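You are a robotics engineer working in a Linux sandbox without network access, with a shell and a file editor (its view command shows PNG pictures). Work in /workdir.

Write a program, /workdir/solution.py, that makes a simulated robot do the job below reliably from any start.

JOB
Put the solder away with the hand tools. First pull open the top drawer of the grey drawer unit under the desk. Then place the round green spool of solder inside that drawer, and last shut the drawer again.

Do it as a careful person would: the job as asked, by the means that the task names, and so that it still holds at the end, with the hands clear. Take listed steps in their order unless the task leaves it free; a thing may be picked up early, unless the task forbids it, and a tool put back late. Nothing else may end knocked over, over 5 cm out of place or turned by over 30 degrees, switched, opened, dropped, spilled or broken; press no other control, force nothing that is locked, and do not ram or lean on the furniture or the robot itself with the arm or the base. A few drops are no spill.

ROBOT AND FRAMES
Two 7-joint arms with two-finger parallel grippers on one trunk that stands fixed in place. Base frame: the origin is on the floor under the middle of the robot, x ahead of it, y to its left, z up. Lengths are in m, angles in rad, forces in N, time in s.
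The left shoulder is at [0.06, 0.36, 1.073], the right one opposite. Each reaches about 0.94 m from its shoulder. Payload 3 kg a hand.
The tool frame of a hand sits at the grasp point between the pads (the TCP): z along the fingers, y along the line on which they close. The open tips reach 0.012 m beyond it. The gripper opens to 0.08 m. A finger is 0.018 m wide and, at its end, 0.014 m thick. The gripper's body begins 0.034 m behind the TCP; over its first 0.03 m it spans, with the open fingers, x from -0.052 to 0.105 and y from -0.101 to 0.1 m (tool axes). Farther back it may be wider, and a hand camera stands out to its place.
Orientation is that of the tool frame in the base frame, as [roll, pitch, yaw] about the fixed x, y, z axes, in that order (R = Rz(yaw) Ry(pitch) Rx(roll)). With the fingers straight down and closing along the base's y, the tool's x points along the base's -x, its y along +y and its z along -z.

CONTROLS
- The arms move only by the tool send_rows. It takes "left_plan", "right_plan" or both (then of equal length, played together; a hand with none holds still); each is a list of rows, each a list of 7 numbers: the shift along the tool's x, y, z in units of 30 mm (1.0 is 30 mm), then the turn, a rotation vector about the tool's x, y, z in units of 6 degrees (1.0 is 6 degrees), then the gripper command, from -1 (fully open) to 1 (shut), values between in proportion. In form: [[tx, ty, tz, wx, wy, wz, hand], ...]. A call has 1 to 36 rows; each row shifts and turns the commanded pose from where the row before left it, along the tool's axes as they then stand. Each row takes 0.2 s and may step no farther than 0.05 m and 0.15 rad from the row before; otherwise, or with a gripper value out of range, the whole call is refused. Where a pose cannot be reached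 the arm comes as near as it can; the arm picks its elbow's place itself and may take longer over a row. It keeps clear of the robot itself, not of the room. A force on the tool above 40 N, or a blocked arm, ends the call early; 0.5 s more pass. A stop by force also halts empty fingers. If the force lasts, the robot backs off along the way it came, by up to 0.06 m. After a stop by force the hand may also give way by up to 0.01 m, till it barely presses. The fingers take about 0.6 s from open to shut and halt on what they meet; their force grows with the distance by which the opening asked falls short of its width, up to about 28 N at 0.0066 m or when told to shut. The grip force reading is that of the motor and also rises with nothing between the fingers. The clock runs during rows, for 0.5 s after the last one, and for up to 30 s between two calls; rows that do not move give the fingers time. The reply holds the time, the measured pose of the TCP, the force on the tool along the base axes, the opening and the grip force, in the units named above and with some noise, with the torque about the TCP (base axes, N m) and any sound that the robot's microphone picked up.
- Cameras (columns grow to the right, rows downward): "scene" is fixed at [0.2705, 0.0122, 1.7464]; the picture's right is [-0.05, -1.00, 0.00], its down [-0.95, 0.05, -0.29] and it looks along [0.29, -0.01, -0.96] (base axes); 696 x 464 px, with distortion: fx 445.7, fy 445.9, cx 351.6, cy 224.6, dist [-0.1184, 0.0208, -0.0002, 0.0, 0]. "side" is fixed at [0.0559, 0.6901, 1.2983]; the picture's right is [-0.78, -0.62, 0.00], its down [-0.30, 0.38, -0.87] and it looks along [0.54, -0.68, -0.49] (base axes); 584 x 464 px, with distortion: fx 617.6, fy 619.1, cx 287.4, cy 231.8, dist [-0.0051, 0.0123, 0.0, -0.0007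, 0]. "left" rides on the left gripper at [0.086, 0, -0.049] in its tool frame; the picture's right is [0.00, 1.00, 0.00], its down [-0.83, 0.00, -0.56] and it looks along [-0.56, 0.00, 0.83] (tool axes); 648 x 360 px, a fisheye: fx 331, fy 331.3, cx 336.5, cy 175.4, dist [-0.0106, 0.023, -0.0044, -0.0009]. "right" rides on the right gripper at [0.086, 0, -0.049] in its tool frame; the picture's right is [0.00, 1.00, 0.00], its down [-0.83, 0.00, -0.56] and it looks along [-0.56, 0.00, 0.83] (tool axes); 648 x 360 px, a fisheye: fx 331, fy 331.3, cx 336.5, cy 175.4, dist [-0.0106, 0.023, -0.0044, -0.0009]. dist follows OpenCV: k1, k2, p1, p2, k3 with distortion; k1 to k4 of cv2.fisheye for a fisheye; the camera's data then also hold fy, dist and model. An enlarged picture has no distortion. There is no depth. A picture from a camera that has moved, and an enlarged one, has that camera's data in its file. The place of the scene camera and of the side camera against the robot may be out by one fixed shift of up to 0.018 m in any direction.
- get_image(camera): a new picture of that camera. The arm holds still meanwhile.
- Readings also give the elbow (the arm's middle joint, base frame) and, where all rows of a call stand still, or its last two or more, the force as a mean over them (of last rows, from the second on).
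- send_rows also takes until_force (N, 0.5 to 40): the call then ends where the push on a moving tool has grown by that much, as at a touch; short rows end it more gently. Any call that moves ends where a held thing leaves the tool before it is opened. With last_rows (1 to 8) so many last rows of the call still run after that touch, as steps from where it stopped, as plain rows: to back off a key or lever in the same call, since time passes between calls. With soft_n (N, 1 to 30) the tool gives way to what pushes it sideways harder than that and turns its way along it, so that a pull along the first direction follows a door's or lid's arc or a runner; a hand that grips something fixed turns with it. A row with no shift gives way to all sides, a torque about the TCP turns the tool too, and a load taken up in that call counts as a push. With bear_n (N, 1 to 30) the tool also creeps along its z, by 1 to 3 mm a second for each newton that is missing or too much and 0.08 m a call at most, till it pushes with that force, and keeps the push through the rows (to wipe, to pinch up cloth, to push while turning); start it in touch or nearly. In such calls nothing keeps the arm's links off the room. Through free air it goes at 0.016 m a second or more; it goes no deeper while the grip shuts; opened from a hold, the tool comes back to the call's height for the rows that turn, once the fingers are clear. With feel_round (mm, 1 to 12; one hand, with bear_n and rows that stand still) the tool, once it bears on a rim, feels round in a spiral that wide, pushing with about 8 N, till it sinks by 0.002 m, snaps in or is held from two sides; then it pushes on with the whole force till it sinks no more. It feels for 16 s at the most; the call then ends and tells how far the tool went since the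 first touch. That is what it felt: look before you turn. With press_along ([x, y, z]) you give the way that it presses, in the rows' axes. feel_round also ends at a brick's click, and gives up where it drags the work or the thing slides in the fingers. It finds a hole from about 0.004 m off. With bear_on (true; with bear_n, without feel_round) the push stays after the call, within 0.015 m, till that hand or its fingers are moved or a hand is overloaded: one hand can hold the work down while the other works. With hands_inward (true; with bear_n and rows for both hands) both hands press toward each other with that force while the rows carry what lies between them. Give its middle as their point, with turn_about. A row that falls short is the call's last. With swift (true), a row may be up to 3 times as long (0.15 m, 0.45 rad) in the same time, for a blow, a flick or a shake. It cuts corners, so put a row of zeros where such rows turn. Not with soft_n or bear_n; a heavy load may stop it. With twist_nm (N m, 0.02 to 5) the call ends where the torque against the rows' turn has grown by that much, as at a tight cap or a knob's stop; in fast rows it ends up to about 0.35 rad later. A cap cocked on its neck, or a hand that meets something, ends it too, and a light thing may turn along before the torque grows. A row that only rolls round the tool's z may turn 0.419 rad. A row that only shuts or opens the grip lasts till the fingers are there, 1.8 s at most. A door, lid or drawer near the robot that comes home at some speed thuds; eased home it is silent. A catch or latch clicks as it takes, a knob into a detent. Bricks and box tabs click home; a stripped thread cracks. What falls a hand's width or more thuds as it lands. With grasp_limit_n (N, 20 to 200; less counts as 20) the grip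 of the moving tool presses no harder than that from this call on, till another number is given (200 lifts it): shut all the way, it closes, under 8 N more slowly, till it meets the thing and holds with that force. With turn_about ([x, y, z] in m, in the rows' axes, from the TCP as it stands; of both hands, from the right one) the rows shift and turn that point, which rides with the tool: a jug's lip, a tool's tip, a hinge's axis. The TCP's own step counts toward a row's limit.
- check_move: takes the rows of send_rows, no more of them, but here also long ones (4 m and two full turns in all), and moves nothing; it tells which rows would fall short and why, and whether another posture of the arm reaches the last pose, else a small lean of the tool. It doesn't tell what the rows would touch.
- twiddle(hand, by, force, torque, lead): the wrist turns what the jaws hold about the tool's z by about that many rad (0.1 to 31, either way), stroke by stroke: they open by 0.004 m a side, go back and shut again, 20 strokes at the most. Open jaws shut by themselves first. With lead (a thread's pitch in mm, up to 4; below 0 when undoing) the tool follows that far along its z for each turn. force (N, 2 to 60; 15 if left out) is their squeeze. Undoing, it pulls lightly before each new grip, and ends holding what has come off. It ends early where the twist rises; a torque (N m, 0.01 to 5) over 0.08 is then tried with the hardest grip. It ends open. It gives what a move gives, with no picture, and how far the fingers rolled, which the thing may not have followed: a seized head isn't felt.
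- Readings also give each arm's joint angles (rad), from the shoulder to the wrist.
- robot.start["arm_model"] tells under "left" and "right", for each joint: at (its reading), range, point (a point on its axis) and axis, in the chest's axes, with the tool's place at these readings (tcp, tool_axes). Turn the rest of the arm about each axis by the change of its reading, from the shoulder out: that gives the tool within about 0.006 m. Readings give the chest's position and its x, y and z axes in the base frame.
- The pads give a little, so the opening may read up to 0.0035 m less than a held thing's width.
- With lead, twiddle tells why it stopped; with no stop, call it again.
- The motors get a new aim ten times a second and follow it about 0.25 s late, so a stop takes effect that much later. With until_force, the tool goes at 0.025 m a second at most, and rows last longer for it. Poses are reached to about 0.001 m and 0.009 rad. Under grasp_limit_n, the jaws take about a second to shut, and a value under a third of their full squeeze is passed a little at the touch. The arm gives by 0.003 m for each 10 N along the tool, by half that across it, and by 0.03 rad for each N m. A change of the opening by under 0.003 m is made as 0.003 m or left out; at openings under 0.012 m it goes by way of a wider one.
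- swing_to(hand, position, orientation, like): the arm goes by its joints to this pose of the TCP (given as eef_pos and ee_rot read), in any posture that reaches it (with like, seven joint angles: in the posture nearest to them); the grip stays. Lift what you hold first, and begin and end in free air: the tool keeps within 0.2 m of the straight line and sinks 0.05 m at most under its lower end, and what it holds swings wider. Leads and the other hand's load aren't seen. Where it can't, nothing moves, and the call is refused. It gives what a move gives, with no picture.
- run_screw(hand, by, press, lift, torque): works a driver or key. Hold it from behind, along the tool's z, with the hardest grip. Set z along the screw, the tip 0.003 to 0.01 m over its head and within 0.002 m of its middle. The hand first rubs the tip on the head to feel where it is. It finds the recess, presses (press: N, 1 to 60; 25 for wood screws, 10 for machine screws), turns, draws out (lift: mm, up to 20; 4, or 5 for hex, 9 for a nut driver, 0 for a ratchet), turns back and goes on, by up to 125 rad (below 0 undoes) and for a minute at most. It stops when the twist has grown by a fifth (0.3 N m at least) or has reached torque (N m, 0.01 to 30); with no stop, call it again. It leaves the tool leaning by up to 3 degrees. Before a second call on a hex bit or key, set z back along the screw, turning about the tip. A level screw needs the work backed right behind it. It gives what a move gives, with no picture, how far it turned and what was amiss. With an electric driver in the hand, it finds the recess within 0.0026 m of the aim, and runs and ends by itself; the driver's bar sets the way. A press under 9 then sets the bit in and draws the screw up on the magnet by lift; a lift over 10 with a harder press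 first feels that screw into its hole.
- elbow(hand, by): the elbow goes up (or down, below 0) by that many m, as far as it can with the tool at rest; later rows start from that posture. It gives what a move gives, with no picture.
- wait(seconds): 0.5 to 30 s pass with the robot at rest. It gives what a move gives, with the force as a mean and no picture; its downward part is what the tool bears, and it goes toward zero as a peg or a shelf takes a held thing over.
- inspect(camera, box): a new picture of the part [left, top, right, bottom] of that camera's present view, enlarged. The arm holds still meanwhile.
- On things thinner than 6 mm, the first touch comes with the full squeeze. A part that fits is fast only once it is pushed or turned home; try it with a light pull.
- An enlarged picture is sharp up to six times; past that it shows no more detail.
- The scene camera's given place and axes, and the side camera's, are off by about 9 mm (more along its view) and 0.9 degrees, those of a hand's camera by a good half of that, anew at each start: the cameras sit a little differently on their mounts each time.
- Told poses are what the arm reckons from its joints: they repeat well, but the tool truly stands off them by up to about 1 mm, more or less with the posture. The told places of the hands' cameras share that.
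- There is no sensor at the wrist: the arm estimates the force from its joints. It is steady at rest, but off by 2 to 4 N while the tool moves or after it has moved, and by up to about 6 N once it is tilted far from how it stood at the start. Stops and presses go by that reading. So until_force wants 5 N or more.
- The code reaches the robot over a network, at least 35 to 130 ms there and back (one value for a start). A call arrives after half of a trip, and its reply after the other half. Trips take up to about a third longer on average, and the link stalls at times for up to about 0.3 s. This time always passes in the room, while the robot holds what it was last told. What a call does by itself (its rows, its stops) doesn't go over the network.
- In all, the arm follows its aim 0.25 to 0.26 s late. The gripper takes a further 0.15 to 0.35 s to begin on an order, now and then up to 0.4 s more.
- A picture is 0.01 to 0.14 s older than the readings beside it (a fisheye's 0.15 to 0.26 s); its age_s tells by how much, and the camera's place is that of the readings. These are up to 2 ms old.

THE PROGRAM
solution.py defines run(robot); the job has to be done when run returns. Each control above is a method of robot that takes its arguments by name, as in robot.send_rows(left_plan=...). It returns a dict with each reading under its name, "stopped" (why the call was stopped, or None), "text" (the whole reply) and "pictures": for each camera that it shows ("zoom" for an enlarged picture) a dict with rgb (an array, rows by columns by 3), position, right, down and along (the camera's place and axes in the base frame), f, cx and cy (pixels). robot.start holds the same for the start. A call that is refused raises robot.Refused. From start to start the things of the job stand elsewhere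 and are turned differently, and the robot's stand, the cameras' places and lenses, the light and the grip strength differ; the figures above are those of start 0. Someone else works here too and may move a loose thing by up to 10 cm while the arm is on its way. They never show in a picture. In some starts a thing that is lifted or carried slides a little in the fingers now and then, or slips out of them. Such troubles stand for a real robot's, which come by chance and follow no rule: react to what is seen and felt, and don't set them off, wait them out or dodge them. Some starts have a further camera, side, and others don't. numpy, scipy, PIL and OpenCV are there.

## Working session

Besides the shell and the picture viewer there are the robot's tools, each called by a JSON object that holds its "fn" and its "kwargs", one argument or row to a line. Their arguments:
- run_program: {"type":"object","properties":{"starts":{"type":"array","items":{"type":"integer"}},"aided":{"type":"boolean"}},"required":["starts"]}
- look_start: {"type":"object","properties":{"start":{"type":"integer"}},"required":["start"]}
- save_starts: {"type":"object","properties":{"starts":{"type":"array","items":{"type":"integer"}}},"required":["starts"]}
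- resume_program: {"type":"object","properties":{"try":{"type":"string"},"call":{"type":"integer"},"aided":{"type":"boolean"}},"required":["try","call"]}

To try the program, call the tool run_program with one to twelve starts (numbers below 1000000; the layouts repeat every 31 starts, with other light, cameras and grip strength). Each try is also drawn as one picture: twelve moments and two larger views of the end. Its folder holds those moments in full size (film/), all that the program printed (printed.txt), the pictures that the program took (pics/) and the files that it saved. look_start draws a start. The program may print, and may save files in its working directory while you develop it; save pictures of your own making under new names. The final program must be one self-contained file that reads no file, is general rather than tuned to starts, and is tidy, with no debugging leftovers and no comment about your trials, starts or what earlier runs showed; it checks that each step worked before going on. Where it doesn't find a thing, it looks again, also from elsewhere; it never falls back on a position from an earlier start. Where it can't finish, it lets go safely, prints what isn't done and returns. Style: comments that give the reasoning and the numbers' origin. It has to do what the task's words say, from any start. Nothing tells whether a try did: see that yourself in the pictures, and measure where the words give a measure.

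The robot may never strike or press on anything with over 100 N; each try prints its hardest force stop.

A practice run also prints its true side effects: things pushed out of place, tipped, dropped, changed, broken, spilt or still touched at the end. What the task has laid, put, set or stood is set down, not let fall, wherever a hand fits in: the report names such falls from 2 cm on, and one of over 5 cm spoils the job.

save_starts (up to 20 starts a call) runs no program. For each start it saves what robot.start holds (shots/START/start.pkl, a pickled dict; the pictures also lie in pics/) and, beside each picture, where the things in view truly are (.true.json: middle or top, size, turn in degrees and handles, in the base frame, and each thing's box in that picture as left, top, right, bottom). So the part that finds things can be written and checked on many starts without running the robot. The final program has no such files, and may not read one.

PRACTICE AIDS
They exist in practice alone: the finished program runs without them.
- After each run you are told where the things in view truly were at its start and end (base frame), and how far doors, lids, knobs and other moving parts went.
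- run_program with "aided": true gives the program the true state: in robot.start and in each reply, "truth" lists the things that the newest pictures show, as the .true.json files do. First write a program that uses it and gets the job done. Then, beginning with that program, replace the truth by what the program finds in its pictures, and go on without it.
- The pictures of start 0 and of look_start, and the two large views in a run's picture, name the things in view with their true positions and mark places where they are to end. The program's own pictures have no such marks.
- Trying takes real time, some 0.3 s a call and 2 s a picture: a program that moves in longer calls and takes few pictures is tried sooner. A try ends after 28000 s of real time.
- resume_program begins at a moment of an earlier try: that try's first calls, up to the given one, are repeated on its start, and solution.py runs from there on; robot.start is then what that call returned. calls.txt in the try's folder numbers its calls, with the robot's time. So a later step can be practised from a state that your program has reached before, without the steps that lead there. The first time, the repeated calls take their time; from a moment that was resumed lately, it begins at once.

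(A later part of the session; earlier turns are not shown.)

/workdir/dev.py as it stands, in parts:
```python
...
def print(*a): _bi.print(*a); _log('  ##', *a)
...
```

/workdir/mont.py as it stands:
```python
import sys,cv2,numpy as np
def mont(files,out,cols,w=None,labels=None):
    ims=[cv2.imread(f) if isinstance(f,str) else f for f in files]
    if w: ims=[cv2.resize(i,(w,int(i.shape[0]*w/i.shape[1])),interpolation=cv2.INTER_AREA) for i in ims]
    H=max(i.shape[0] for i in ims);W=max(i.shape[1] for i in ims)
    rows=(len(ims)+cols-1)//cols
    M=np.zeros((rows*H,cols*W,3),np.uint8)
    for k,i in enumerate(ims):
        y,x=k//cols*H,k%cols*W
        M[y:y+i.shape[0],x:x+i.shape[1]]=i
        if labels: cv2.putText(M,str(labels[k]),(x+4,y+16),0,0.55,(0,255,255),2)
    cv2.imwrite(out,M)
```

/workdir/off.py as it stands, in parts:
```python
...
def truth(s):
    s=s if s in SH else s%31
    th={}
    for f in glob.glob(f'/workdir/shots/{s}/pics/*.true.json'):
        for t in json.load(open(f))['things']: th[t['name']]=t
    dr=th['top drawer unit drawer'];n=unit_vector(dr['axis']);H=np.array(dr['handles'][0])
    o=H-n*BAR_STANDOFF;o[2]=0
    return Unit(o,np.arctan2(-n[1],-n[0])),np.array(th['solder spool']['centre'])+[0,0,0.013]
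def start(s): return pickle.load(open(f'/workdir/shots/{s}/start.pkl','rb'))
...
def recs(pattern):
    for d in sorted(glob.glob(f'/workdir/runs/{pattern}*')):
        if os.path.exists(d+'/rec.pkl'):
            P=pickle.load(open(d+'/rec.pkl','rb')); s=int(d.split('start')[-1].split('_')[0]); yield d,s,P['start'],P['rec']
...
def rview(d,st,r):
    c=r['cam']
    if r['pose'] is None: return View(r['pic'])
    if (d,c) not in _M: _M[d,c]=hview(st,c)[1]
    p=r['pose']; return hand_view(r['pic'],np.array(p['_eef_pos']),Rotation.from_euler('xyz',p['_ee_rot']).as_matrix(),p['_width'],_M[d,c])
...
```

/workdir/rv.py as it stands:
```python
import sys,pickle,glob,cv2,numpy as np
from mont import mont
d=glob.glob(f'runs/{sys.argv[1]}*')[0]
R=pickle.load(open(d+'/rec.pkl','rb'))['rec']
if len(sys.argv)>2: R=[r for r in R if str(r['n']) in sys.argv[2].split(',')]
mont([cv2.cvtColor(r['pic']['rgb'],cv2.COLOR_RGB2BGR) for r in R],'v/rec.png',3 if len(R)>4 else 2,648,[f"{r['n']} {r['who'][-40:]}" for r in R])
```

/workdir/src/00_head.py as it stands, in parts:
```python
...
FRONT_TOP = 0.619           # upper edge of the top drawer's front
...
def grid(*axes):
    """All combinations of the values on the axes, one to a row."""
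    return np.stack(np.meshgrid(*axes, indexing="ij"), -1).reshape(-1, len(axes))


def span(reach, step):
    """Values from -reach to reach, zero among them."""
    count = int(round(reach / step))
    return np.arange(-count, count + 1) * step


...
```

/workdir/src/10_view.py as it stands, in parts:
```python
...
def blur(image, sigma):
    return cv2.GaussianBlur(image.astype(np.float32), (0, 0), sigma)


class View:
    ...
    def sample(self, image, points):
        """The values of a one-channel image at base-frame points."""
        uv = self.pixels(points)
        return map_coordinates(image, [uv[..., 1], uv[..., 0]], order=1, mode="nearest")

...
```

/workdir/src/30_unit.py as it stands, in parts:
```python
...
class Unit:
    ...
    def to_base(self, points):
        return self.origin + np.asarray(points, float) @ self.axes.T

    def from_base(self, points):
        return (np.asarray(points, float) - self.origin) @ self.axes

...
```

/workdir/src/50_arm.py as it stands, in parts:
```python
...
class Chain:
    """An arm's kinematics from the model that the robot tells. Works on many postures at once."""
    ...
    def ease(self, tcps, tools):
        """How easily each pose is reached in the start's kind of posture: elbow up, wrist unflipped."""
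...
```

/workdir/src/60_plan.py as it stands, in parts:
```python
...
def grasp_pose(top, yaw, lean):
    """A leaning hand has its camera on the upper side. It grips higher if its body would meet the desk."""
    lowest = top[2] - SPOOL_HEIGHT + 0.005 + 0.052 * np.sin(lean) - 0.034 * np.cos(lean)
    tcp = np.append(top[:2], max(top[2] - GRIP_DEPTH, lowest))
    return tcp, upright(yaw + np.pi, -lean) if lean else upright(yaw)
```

{"fn": "run_program", "kwargs": {
  "starts": [8,16],
  "aided": true
}}

```text
start 8: the program ran to its end; ended at 78 s after 34 calls; force stops 0; side effects: none; picture: runs/008_start8/film.png
truly, at the start (base frame, m): top drawer unit drawer middle [0.955, -0.08, 0.523], slid to 0.0 (shut 0.0, open 0.415); solder spool middle [0.949, -0.326, 0.763], turned -110.0 degrees
truly, at the end (base frame, m): top drawer unit drawer middle [0.587, -0.08, 0.523], slid to 0.3678 (shut 0.0, open 0.415); solder spool middle [0.988, -0.251, 0.763], turned -113.0 degrees; top drawer unit drawer inside top [0.683, -0.08, 0.482], turned -90.0 degrees; flight pack middle [1.06, -0.135, 0.768], turned -76.0 degrees; green pack plug middle [1.036, -0.277, 0.754], turned 132.0 degrees; green pack plus lead middle [1.065, -0.228, 0.761]; green pack minus lead middle [1.072, -0.23, 0.761]; flight pack middle [1.086, 0.085, 0.768], turned 94.0 degrees; usb stick middle [1.143, -0.272, 0.755], turned 97.0 degrees
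truly, parts that move: top drawer unit drawer slides from 0 (shut) to 415 (open) mm: 0 at the start, 0 to 367.8 on the way, 367.8 at the end; second drawer unit drawer slides from 0 (shut) to 415 (open) mm: 0 at the start, 0 to 0 on the way, 0 at the end; third drawer unit drawer slides from 0 (shut) to 415 (open) mm: 0 at the start, 0 to 0 on the way, 0 at the end; thrust stand throttle turns from 0 (shut) to 180 (open) degrees: 0 at the start, 0 to 0 on the way, 0 at the end
step 1.1794198
pull 0.16 0.1640000000000001
step 1.7673032
pull 0.37 0.3710000000000003
survey [ 0.9482 -0.324   0.776 ]
margin 0.010047916631145975 0.010047916631145975
fetch right 45.0 [ 0.8098 -0.3088  0.776 ]
spool [ 0.9484 -0.3263  0.776 ]
spool [ 0.9869 -0.2509  0.776 ]
survey [ 0.9873 -0.2494  0.776 ]
margin 0.010047916631145975 0.010047916631145975
Not done: the spool is out of reach

start 16: the program ran to its end; ended at 145 s after 72 calls; force stops 1, the hardest at 40 N; side effects: none; picture: runs/008_start16/film.png
truly, at the start (base frame, m): top drawer unit drawer middle [0.855, -0.08, 0.523], slid to 0.0 (shut 0.0, open 0.415); solder spool middle [0.718, -0.107, 0.763], turned -168.0 degrees
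truly, at the end (base frame, m): top drawer unit drawer middle [0.855, -0.08, 0.523], slid to 0.0 (shut 0.0, open 0.415); solder spool middle [0.863, -0.131, 0.495], turned 161.0 degrees
truly, parts that move: top drawer unit drawer slides from 0 (shut) to 415 (open) mm: 0 at the start, 0 to 366.6 on the way, 0 at the end; second drawer unit drawer slides from 0 (shut) to 415 (open) mm: 0 at the start, 0 to 0 on the way, 0 at the end; third drawer unit drawer slides from 0 (shut) to 415 (open) mm: 0 at the start, 0 to 0 on the way, 0 at the end
step 1.1632404
pull 0.16 0.1650000000000001
step 1.7179642
pull 0.37 0.3720000000000003
survey [ 0.7155 -0.107   0.776 ]
margin 0.008978115245577763 0.008978115245577763
spool [ 0.7171 -0.1074  0.776 ]
spool [ 0.7175 -0.1066  0.776 ]
set down stopped in row 28 (right hand): the force on the tool changed by as much as was asked; the commanded pose now lies on the row's line, as far along as the tool got [ 0.0005 -0.0001  0.0002]
placed [ 0.4957 -0.1304  0.508 ] [ 0.4954 -0.1298  0.503 ]
step 1.6267323
pull 0.3720000000000003 0.3720000000000003
step 1.2105856
pull 0.12 0.12600000000000006
likeness 0.9323594978000267
pull 0.0 -0.0005000000000000039
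```

```bash
cd /workdir; cut -c1-330 runs/008_start16/dev.log | sed -n '10,200p'; tail -12 runs/008_start8/dev.log | cut -c1-250; python rv.py 008_start16
```

```text
10 25.4 open_drawer>work_handle>set_opening r [0.6705, -0.0773, 0.5457] F [1.2, -0.7, 0.9] w 0.0118 q [0.29, 1.39, 0.21, 1.4, -2.52, 0.73, 1.11]  
11 28.2 open_drawer>work_handle>glide r [0.5123, -0.0772, 0.5457] F [5.8, -2.3, 0.8] w 0.0118 q [0.37, 1.23, 0.26, 1.92, -2.54, 1.08, 1.32]  
12 29.4 open_drawer>work_handle>set_opening r [0.5112, -0.0761, 0.5466] F [2.4, -0.6, 0.4] w 0.0357 q [0.37, 1.22, 0.26, 1.92, -2.53, 1.07, 1.3]  
13 30.7 open_drawer>work_handle>glide r [0.466, -0.0753, 0.546] F [4.2, -1.0, 0.6] w 0.0357 q [0.41, 1.21, 0.29, 2.01, -2.51, 1.17, 1.36]  
14 33.7 open_drawer>work_handle>glide r [0.4665, -0.0765, 0.9496] F [1.5, -0.3, -0.1] w 0.0357 q [0.24, -0.04, 0.45, 2.57, -1.91, 0.58, 0.87]  
15 37.0 open_drawer>work_handle>swing r [0.4656, -0.0756, 0.9505] F [0.4, -0.6, 0.8] w 0.0357 q [0.21, 0.02, 0.41, 2.39, -0.02, 0.73, 0.01]  
16 39.4 open_drawer>see_drawer>look_from>travel>glide r [0.5515, -0.0761, 0.8294] F [-0.8, -0.8, 0.3] w 0.0357 q [0.29, 0.46, 0.22, 2.15, -0.18, 0.55, 0.66]  
17 41.1 open_drawer>see_drawer>look_from>set_opening r [0.5513, -0.0761, 0.8293] F [-0.9, -0.8, 0.4] w 0.0796 q [0.29, 0.46, 0.22, 2.15, -0.18, 0.55, 0.66]  
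18 open_drawer>see_drawer>look_from>look get_image right
  ## step 1.1632404
  ## pull 0.16 0.1650000000000001
19 43.0 open_drawer>slide_drawer>set_opening r [0.5513, -0.0761, 0.8293] F [-0.8, -0.8, 0.4] w 0.0 q [0.29, 0.46, 0.22, 2.15, -0.18, 0.55, 0.66]  
20 45.7 open_drawer>slide_drawer>travel>glide r [0.5873, -0.0769, 0.6443] F [0.3, 0.8, 2.4] w 0.0 q [0.6, 0.97, -0.14, 1.94, -0.48, 0.02, 1.01]  
21 48.5 open_drawer>slide_drawer>feel r [0.5883, -0.0771, 0.6056] F [0.2, -0.5, 1.8] w 0.0 q [0.61, 1.08, -0.16, 1.86, -0.46, -0.01, 1.02]  
22 52.1 open_drawer>slide_drawer>glide r [0.3686, -0.0747, 0.6067] F [6.2, -0.7, -0.2] w 0.0 q [0.74, 0.9, -0.07, 2.35, -0.39, -0.13, 1.1]  
23 52.8 open_drawer>slide_drawer>glide r [0.3816, -0.0746, 0.605] F [-0.9, 0.8, 1.8] w 0.0 q [0.68, 0.91, -0.05, 2.31, -0.53, -0.08, 1.18]  
24 56.0 open_drawer>see_drawer>look_from>travel>glide r [0.4114, -0.0756, 0.7805] F [-0.5, -0.8, 1.5] w 0.0 q [0.2, 0.42, 0.41, 2.43, -0.11, 0.49, 0.7]  
25 57.4 open_drawer>see_drawer>look_from>set_opening r [0.4112, -0.0756, 0.78] F [0.1, -0.2, 1.5] w 0.0798 q [0.2, 0.42, 0.41, 2.43, -0.11, 0.49, 0.7]  
26 open_drawer>see_drawer>look_from>look get_image right
  ## step 1.7179642
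  ## pull 0.37 0.3720000000000003
27 60.6 stow_spool>look_from>travel>glide r [0.6707, -0.1278, 0.9504] F [-0.3, 0.2, 1.3] w 0.0798 q [0.07, 0.42, 0.33, 1.86, -0.24, 0.8, 0.53]  
28 stow_spool>look_from>look get_image right
  ## survey [ 0.7155 -0.107   0.776 ]
  ## margin 0.008978115245577763 0.008978115245577763
29 62.9 stow_spool>pick>travel>glide r [0.7157, -0.1076, 0.8904] F [-0.1, -0.2, 2.6] w 0.0798 q [0.07, 0.71, 0.36, 1.56, -0.29, 0.92, 0.16]  
30 stow_spool>pick>look get_image right
  ## spool [ 0.7171 -0.1074  0.776 ]
31 64.6 stow_spool>pick>glide r [0.7166, -0.1071, 0.8168] F [0.2, -0.4, 1.6] w 0.0798 q [0.1, 0.83, 0.32, 1.54, -0.33, 0.82, 0.19]  
32 stow_spool>pick>look get_image right
  ## spool [ 0.7175 -0.1066  0.776 ]
33 67.9 stow_spool>pick>feel r [0.7175, -0.1073, 0.7709] F [0.0, -0.5, 2.7] w 0.0798 q [0.12, 0.92, 0.29, 1.5, -0.35, 0.77, 0.19]  
34 69.9 stow_spool>pick>set_opening r [0.7175, -0.1073, 0.771] F [0.3, -0.4, 2.4] w 0.0506 q [0.12, 0.92, 0.29, 1.5, -0.35, 0.77, 0.19]  
35 stow_spool>pick>look get_image right
36 71.1 stow_spool>pick>shift>glide r [0.7178, -0.1073, 0.7958] F [-0.3, -0.2, -0.4] w 0.0506 q [0.12, 0.87, 0.3, 1.52, -0.33, 0.8, 0.19]  
37 77.3 stow_spool>glide r [0.495, -0.1301, 0.6032] F [-1.1, 0.4, 0.1] w 0.0506 q [0.4, 0.95, 0.03, 2.13, -0.35, 0.06, 0.94]  
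38 stow_spool>look get_image right
39 83.5 stow_spool>set_down>feel r [0.4959, -0.1299, 0.5032] F [0.0, -0.6, 2.1] w 0.0506 q [0.43, 1.25, 0.0, 1.89, -0.32, 0.01, 0.93] stopped in row 28 (right hand): the force on the tool changed by as much as was asked; the commanded pose now lies on the row's line, as far along as the tool got ["stopped in row 28 (right hand):
  ## set down stopped in row 28 (right hand): the force on the tool changed by as much as was asked; the commanded pose now lies on the row's line, as far along as the tool got [ 0.0005 -0.0001  0.0002]
40 stow_spool>set_down>look get_image right
41 84.7 stow_spool>set_down>set_opening r [0.4959, -0.1299, 0.5032] F [0.1, -0.4, 1.8] w 0.0617 q [0.43, 1.25, 0.0, 1.89, -0.32, 0.01, 0.93]  
42 86.1 stow_spool>set_down>shift>glide r [0.4962, -0.1301, 0.5483] F [-0.6, -0.8, 0.7] w 0.0617 q [0.42, 1.12, 0.01, 2.01, -0.32, 0.02, 0.92]  
43 87.7 stow_spool>shift>glide r [0.4955, -0.1306, 0.6085] F [-0.5, 0.7, -0.8] w 0.0617 q [0.4, 0.94, 0.03, 2.15, -0.31, 0.07, 0.91]  
44 stow_spool>look get_image right
  ## placed [ 0.4957 -0.1304  0.508 ] [ 0.4954 -0.1298  0.503 ]
45 91.3 see_drawer>look_from>travel>glide r [0.4079, -0.075, 0.7796] F [-0.6, -0.1, 1.5] w 0.0617 q [0.24, 0.42, 0.38, 2.43, -0.08, 0.48, 0.68]  
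46 92.4 see_drawer>look_from>set_opening r [0.408, -0.075, 0.7795] F [0.1, -0.2, 1.3] w 0.0798 q [0.24, 0.42, 0.38, 2.44, -0.08, 0.48, 0.68]  
47 see_drawer>look_from>look get_image right
  ## step 1.6267323
  ## pull 0.3720000000000003 0.3720000000000003
48 93.9 shut_drawer>slide_drawer>set_opening r [0.408, -0.075, 0.7795] F [0.1, -0.2, 1.2] w 0.0 q [0.24, 0.42, 0.38, 2.44, -0.08, 0.48, 0.68]  
49 97.1 shut_drawer>slide_drawer>travel>glide r [0.3134, -0.0742, 0.6444] F [0.1, -0.2, 0.6] w 0.0 q [0.87, 0.78, -0.13, 2.51, -0.6, -0.16, 1.38]  
50 99.8 shut_drawer>slide_drawer>feel r [0.3134, -0.0748, 0.6057] F [0.3, -0.4, 2.2] w 0.0 q [0.91, 0.91, -0.16, 2.43, -0.56, -0.22, 1.38]  
51 104.0 shut_drawer>slide_drawer>glide r [0.5795, -0.0753, 0.6053] F [-4.4, -0.1, -1.3] w 0.0 q [0.61, 1.08, -0.17, 1.86, -0.63, -0.02, 1.18]  
52 104.9 shut_drawer>slide_drawer>glide r [0.5658, -0.0766, 0.6078] F [1.3, 0.1, 1.5] w 0.0 q [0.65, 1.06, -0.21, 1.91, -0.63, -0.06, 1.21]  
53 107.9 shut_drawer>see_drawer>look_from>travel>glide r [0.5922, -0.0762, 0.8297] F [-1.2, 0.1, 0.1] w 0.0 q [0.2, 0.55, 0.29, 2.01, -0.25, 0.62, 0.67]  
54 109.4 shut_drawer>see_drawer>look_from>set_opening r [0.5921, -0.0761, 0.8298] F [-1.2, 0.1, 0.1] w 0.08 q [0.2, 0.55, 0.29, 2.01, -0.25, 0.62, 0.67]  
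55 shut_drawer>see_drawer>look_from>look get_image right
  ## step 1.2105856
  ## pull 0.12 0.12600000000000006
56 111.9 shut_drawer>work_handle>travel>glide r [0.4666, -0.0756, 0.9502] F [0.0, 0.4, 0.8] w 0.08 q [0.08, 0.03, 0.53, 2.38, -0.02, 0.74, 0.02]  
57 113.2 shut_drawer>work_handle>set_opening r [0.4666, -0.0756, 0.9501] F [0.0, 0.4, 0.8] w 0.0357 q [0.08, 0.03, 0.53, 2.38, -0.02, 0.74, 0.02]  
58 116.5 shut_drawer>work_handle>swing r [0.4656, -0.0757, 0.95] F [3.1, -2.2, 1.0] w 0.0357 q [0.44, -0.04, 0.25, 2.57, -1.91, 0.58, 0.86]  
59 shut_drawer>work_handle>can_follow every row is in reach
60 120.1 shut_drawer>work_handle>glide r [0.5154, -0.0769, 0.5464] F [0.1, 0.5, -0.3] w 0.0357 q [0.49, 1.2, 0.16, 1.89, -2.47, 1.0, 1.38]  
61 122.5 shut_drawer>work_handle>feel r [0.5454, -0.0766, 0.5464] F [0.9, 0.8, -0.2] w 0.0357 q [0.47, 1.22, 0.15, 1.81, -2.48, 0.95, 1.34]  
62 123.6 shut_drawer>work_handle>set_opening r [0.5473, -0.0762, 0.5488] F [0.4, -0.2, 0.2] w 0.0118 q [0.47, 1.22, 0.15, 1.82, -2.48, 0.95, 1.35] stopped in row 1 (right hand): the force on the tool passed its limit at 40 N (the readings are from after the stop); the commanded pose is now the measured one ['stops so far: 1, the
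63 125.7 shut_drawer>work_handle>glide r [0.6591, -0.0763, 0.5487] F [3.9, -0.4, 7.4] w 0.0118 q [0.39, 1.35, 0.12, 1.44, -2.47, 0.72, 1.19]  ['stops so far: 1, the hardest at 40 N']
64 127.4 shut_drawer>work_handle>feel r [0.6657, -0.0763, 0.5488] F [-0.5, -1.3, 0.5] w 0.0115 q [0.38, 1.36, 0.12, 1.42, -2.47, 0.71, 1.19] stopped in row 5 (right hand): the force on the tool changed by as much as was asked; the commanded pose now lies on the row's line, as far along as the tool got ['heard: click', 'stops so 
65 128.5 shut_drawer>work_handle>set_opening r [0.6657, -0.0763, 0.5487] F [0.5, 0.6, 0.9] w 0.0357 q [0.38, 1.36, 0.12, 1.42, -2.48, 0.7, 1.18]  ['stops so far: 1, the hardest at 40 N']
66 131.3 shut_drawer>work_handle>glide r [0.4658, -0.075, 0.5463] F [3.0, -1.2, 0.7] w 0.0357 q [0.53, 1.19, 0.2, 2.0, -2.44, 1.11, 1.44]  ['stops so far: 1, the hardest at 40 N']
67 134.2 shut_drawer>work_handle>glide r [0.4686, -0.0754, 0.9496] F [1.4, -0.9, -1.0] w 0.0357 q [0.4, -0.04, 0.28, 2.57, -1.91, 0.58, 0.86]  ['stops so far: 1, the hardest at 40 N']
68 137.5 shut_drawer>work_handle>swing r [0.4663, -0.0754, 0.95] F [0.6, -0.7, 0.5] w 0.0357 q [0.36, 0.03, 0.25, 2.38, -0.0, 0.74, 0.0]  ['stops so far: 1, the hardest at 40 N']
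69 139.9 shut_drawer>see_drawer>travel>glide r [0.4349, -0.0802, 0.8297] F [0.1, 0.5, 0.9] w 0.0357 q [0.44, 0.25, 0.18, 2.5, -0.13, 0.4, 0.74]  ['stops so far: 1, the hardest at 40 N']
70 141.5 shut_drawer>see_drawer>set_opening r [0.435, -0.0805, 0.8298] F [0.0, -0.1, 1.4] w 0.08 q [0.45, 0.25, 0.18, 2.5, -0.14, 0.39, 0.75]  ['stops so far: 1, the hardest at 40 N']
71 shut_drawer>see_drawer>look get_image right
  ## likeness 0.9323594978000267
  ## pull 0.0 -0.0005000000000000039
72 145.0 park>travel>glide r [0.401, -0.4319, 1.0199] F [-0.4, 1.5, 1.6] w 0.08 q [0.0, -0.57, -0.21, 2.75, -0.14, 0.96, -0.1]  ['stops so far: 1, the hardest at 40 N']
  ## fetch right 45.0 [ 0.8098 -0.3088  0.776 ]
29 69.2 stow_spool>fetch>pick>travel>glide r [0.8629, -0.3276, 0.857] F [-1.3, 0.1, -1.0] w 0.0797 q [-0.23, 0.96, 0.2, 1.41, -1.34, 0.02, -2.03]  
30 stow_spool>fetch>pick>look get_image right
  ## spool [ 0.9484 -0.3263  0.776 ]
31 70.9 stow_spool>fetch>pick>glide r [0.9163, -0.3271, 0.8024] F [-1.2, 0.4, 0.0] w 0.0797 q [-0.26, 1.28, 0.38, 1.04, -1.16, 0.14, -2.38]  
32 stow_spool>fetch>pick>look get_image right
  ## spool [ 0.9869 -0.2509  0.776 ]
33 77.7 stow_spool>look_from>travel>glide r [0.7707, -0.1294, 0.9509] F [0.0, -0.4, -1.1] w 0.0797 q [0.16, 0.7, 0.21, 1.4, -0.2, 0.97, 0.42]  
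34 stow_spool>look_from>look get_image right
  ## survey [ 0.9873 -0.2494  0.776 ]
  ## margin 0.010047916631145975 0.010047916631145975
  ## Not done: the spool is out of reach
```

View /workdir/v/rec.png

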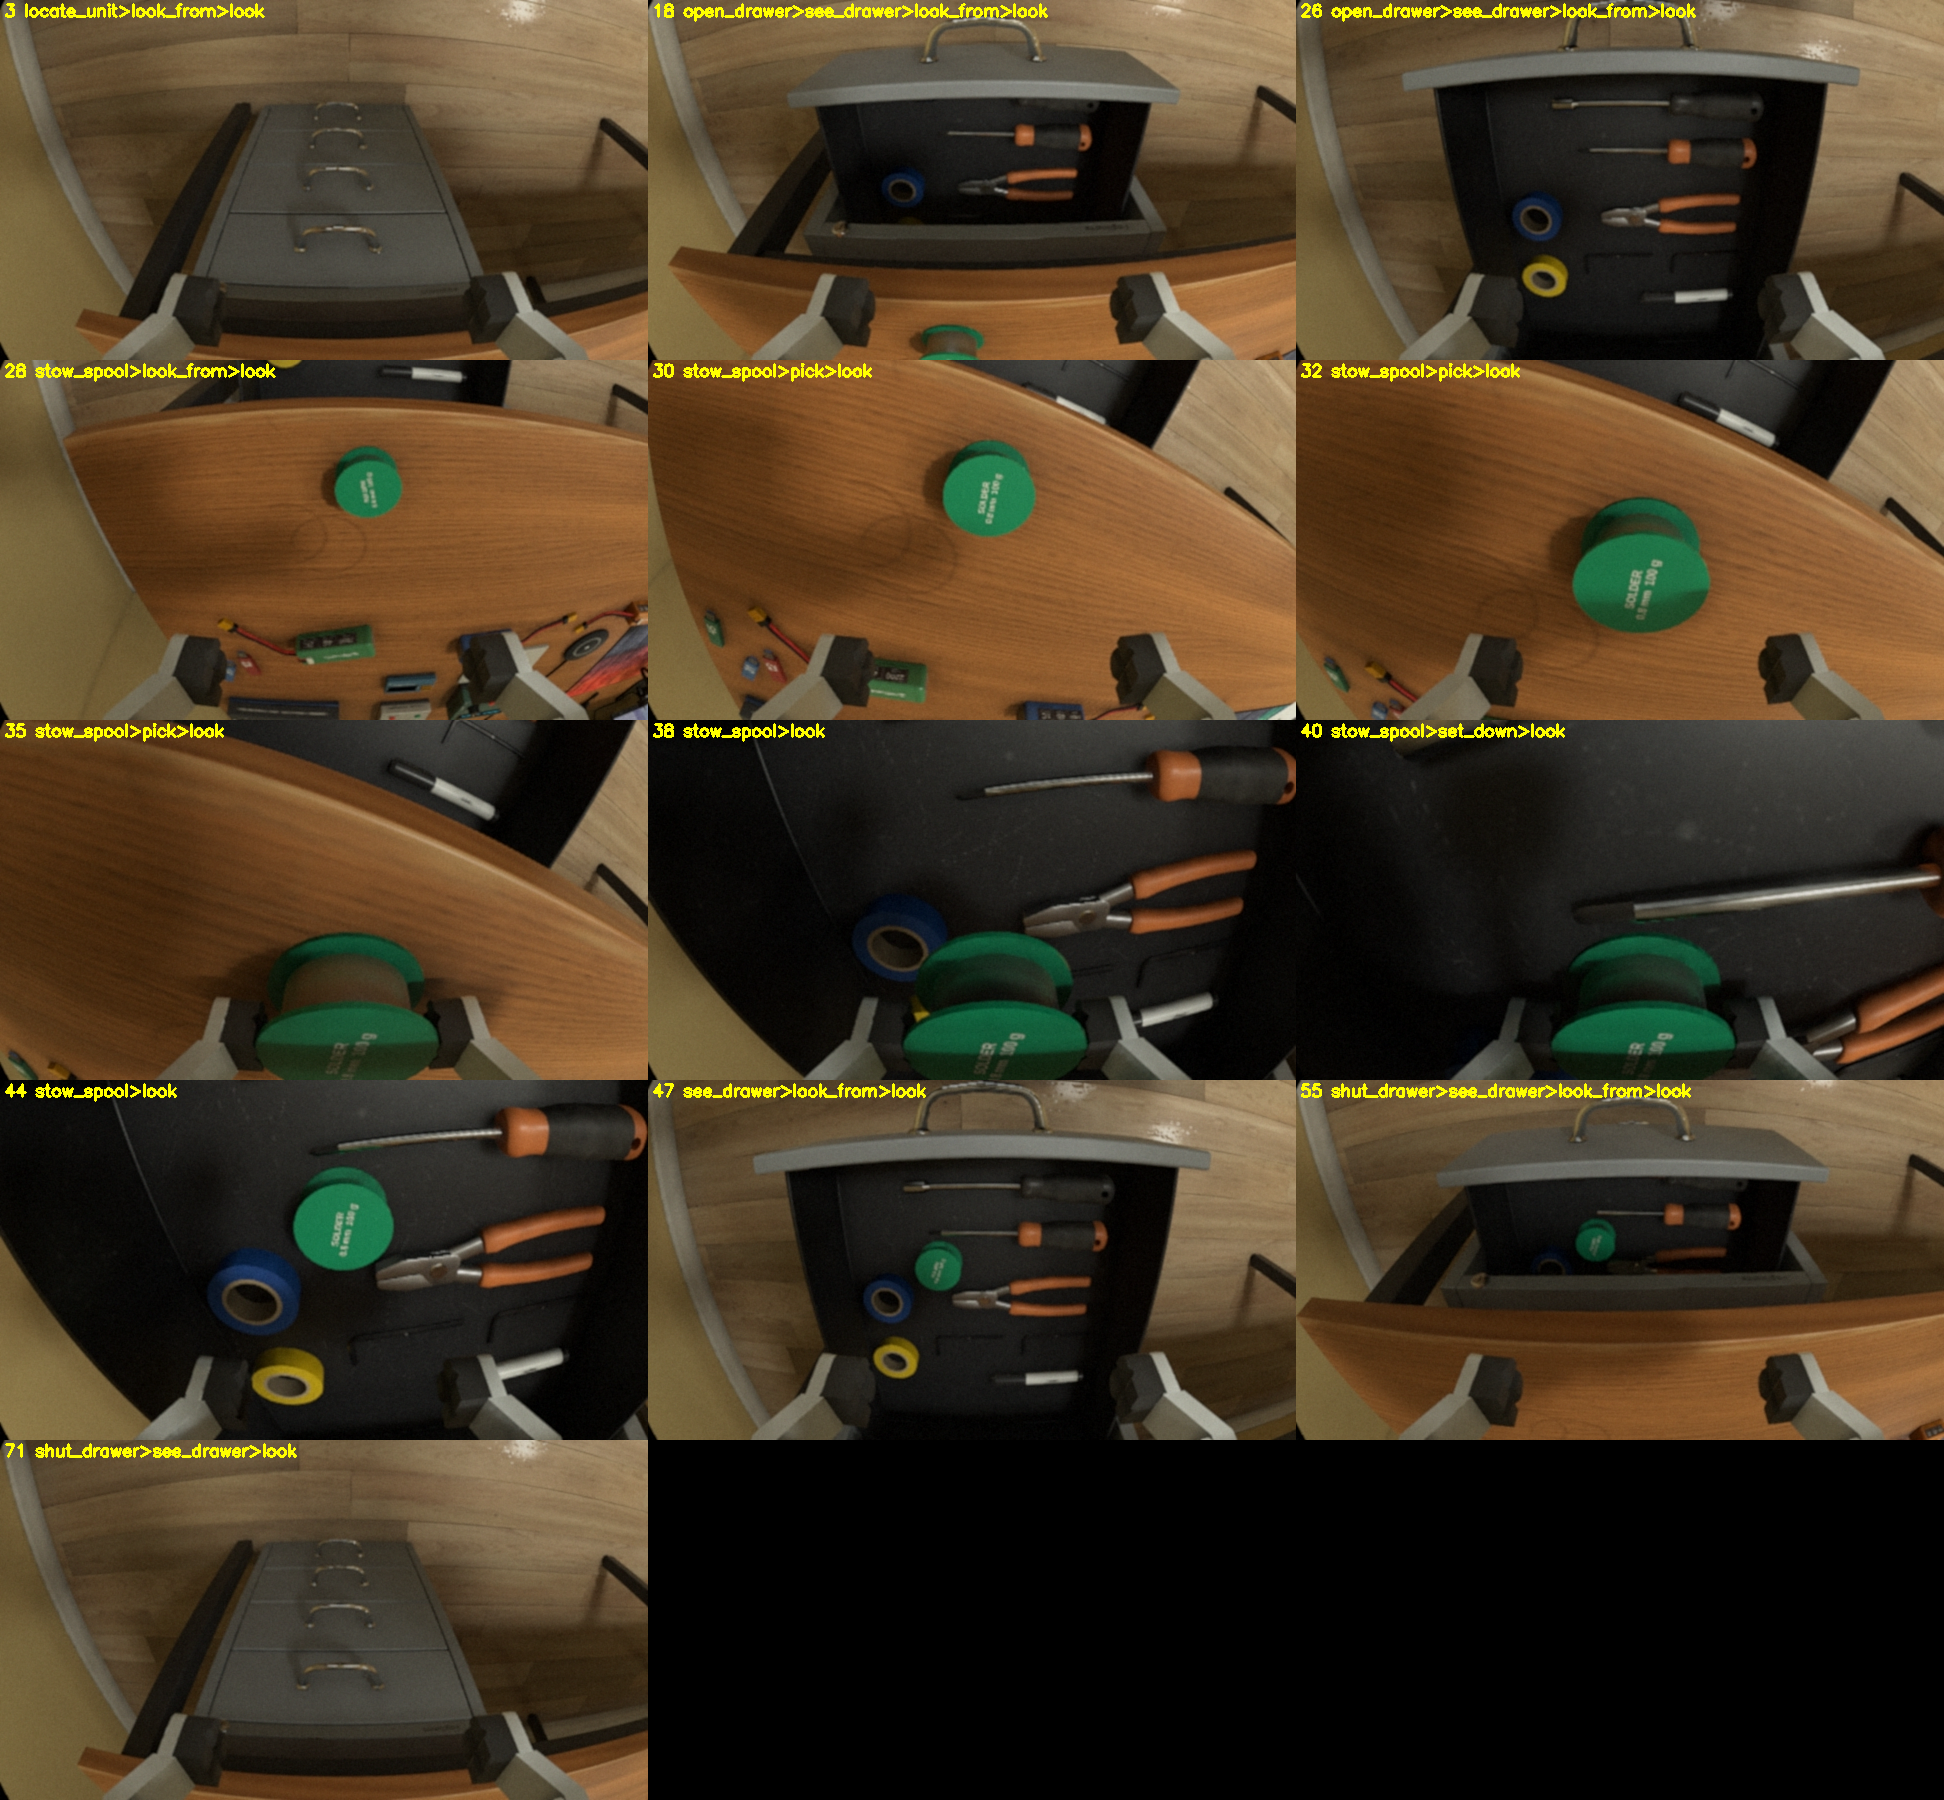

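```bash
cd /workdir && cat > t12.py <<'E'
from off import *
st=start(8);c=Chain(st,'right')
print(c.points,c.joint_axes,c.tcp)
rs=np.arange(0.76,0.93,0.001)
for lean in (0,15,30,35,40,45,48,50,52,55,60):
    P=[grasp_pose(c.shoulder*[1,1,0]+[r,0,0.776],0.0,np.radians(lean)) for r in rs]
    e=c.ease(*zip(*P))
    print(lean,P[0][0][2].round(4),[rs[e>t].max().round(3) if (e>t).any() else None for t in (-0.002,0.0,0.03,0.1,0.2,0.3)])
rng=np.random.default_rng(0);D=[]
for s in range(31):
    U,top=truth(s)
    a=rng.uniform(0,2*np.pi,4000);m=top[:2]+rng.uniform(0.05,0.1,4000)[:,None]*np.stack([np.cos(a),np.sin(a)],1)
    f=lambda m:np.minimum(np.linalg.norm(m-[0.06,0.36],axis=-1),np.linalg.norm(m-[0.06,-0.36],axis=-1))
    D.append(f(m))
    if f(top[:2])>0.78: print(s,f(top[:2]).round(3),(D[-1]>0.9).mean(),(D[-1]>0.925).mean())
D=np.array(D);print([(t,(D>t).mean().round(4)) for t in (0.89,0.9,0.91,0.92,0.93,0.94)])
E
python t12.py
cat > t13.py <<'E'
from off import *
def band(v,U,pull):
    img=blur(v.rgb.mean(2),0.6)
    xs=np.arange(0.0,0.04,0.0002)
    P=U.to_base(grid(xs-pull,span(0.15,0.005),[FRONT_TOP]))
    pr=np.median(v.sample(img,P).reshape(len(xs),-1),1)
    x=xs[np.gradient(pr).argmin()]
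    e=U.from_base(v.eye)
    return x,(x-pull-e[0])/(e[2]-FRONT_TOP)
for d,s,st,R in list(recs('006'))+list(recs(sys.argv[1])):
    U,_=truth(s)
    for r in R:
        if 'see_drawer' in r['who'] or r['n']==29:
            t=[t for t in r['truth'] if t['name']=='top drawer unit drawer']
            if t and t[0]['now']>0.05:
                v=rview(d,st,r);print(s,r['n'],t[0]['now'],np.round(band(v,U,t[0]['now']),4))
E
python t13.py 008
```

```text
[[ 0.0598 -0.36    1.073 ]
 [ 0.0598 -0.36    1.073 ]
 [-0.0768 -0.3637  1.3579]
 [-0.0029 -0.3551  1.3935]
 [ 0.351  -0.3258  1.2256]
 [ 0.351  -0.3258  1.2256]
 [ 0.4388 -0.3194  1.1186]] [[ 0.      0.      1.    ]
 [-0.0271  0.9996  0.    ]
 [-0.4323 -0.0117  0.9017]
 [-0.0989  0.9945 -0.0345]
 [ 0.7921  0.0577 -0.6077]
 [-0.0728  0.9973 -0.0001]
 [-0.     -0.0001 -1.    ]] [ 0.4388 -0.3194  1.0186]
0 0.771 [np.float64(0.803), np.float64(0.801), np.float64(0.801), np.float64(0.8), np.float64(0.797), np.float64(0.792)]
15 0.771 [np.float64(0.849), np.float64(0.847), np.float64(0.847), np.float64(0.846), np.float64(0.843), np.float64(0.838)]
30 0.771 [np.float64(0.881), np.float64(0.879), np.float64(0.879), np.float64(0.878), np.float64(0.875), np.float64(0.871)]
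35 0.771 [np.float64(0.888), np.float64(0.886), np.float64(0.886), np.float64(0.885), np.float64(0.882), np.float64(0.877)]
40 0.771 [np.float64(0.893), np.float64(0.891), np.float64(0.891), np.float64(0.89), np.float64(0.887), np.float64(0.881)]
45 0.771 [np.float64(0.896), np.float64(0.894), np.float64(0.894), np.float64(0.893), np.float64(0.89), np.float64(0.881)]
48 0.771 [np.float64(0.896), np.float64(0.894), np.float64(0.894), np.float64(0.893), np.float64(0.89), np.float64(0.879)]
50 0.773 [np.float64(0.897), np.float64(0.895), np.float64(0.895), np.float64(0.894), np.float64(0.89), np.float64(0.878)]
52 0.775 [np.float64(0.897), np.float64(0.895), np.float64(0.895), np.float64(0.894), np.float64(0.889), np.float64(0.877)]
55 0.7781 [np.float64(0.897), np.float64(0.895), np.float64(0.894), np.float64(0.893), np.float64(0.888), np.float64(0.875)]
60 0.783 [np.float64(0.895), np.float64(0.892), np.float64(0.892), np.float64(0.891), np.float64(0.883), None]
0 0.841 0.08225 0.00725
3 0.819 0.038 0.0
7 0.811 0.02275 0.0
8 0.89 0.4585 0.3355
14 0.793 0.0 0.0
15 0.783 0.0 0.0
17 0.85 0.23625 0.075
19 0.856 0.17825 0.05175
21 0.796 0.0 0.0
22 0.785 0.0 0.0
24 0.87 0.28925 0.14725
25 0.851 0.25425 0.087
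[(0.89, np.float64(0.0642)), (0.9, np.float64(0.0503)), (0.91, np.float64(0.0374)), (0.92, np.float64(0.0273)), (0.93, np.float64(0.0187)), (0.94, np.float64(0.0118))]
8 29 0.3645 [0.0158 0.1155]
16 18 0.158 [0.0114 0.3748]
16 26 0.3666 [0.0138 0.0871]
16 47 0.3666 [0.0134 0.1003]
16 55 0.1181 [0.011  0.3688]
8 18 0.1598 [0.0146 0.3886]
8 26 0.3678 [0.016  0.1013]
```

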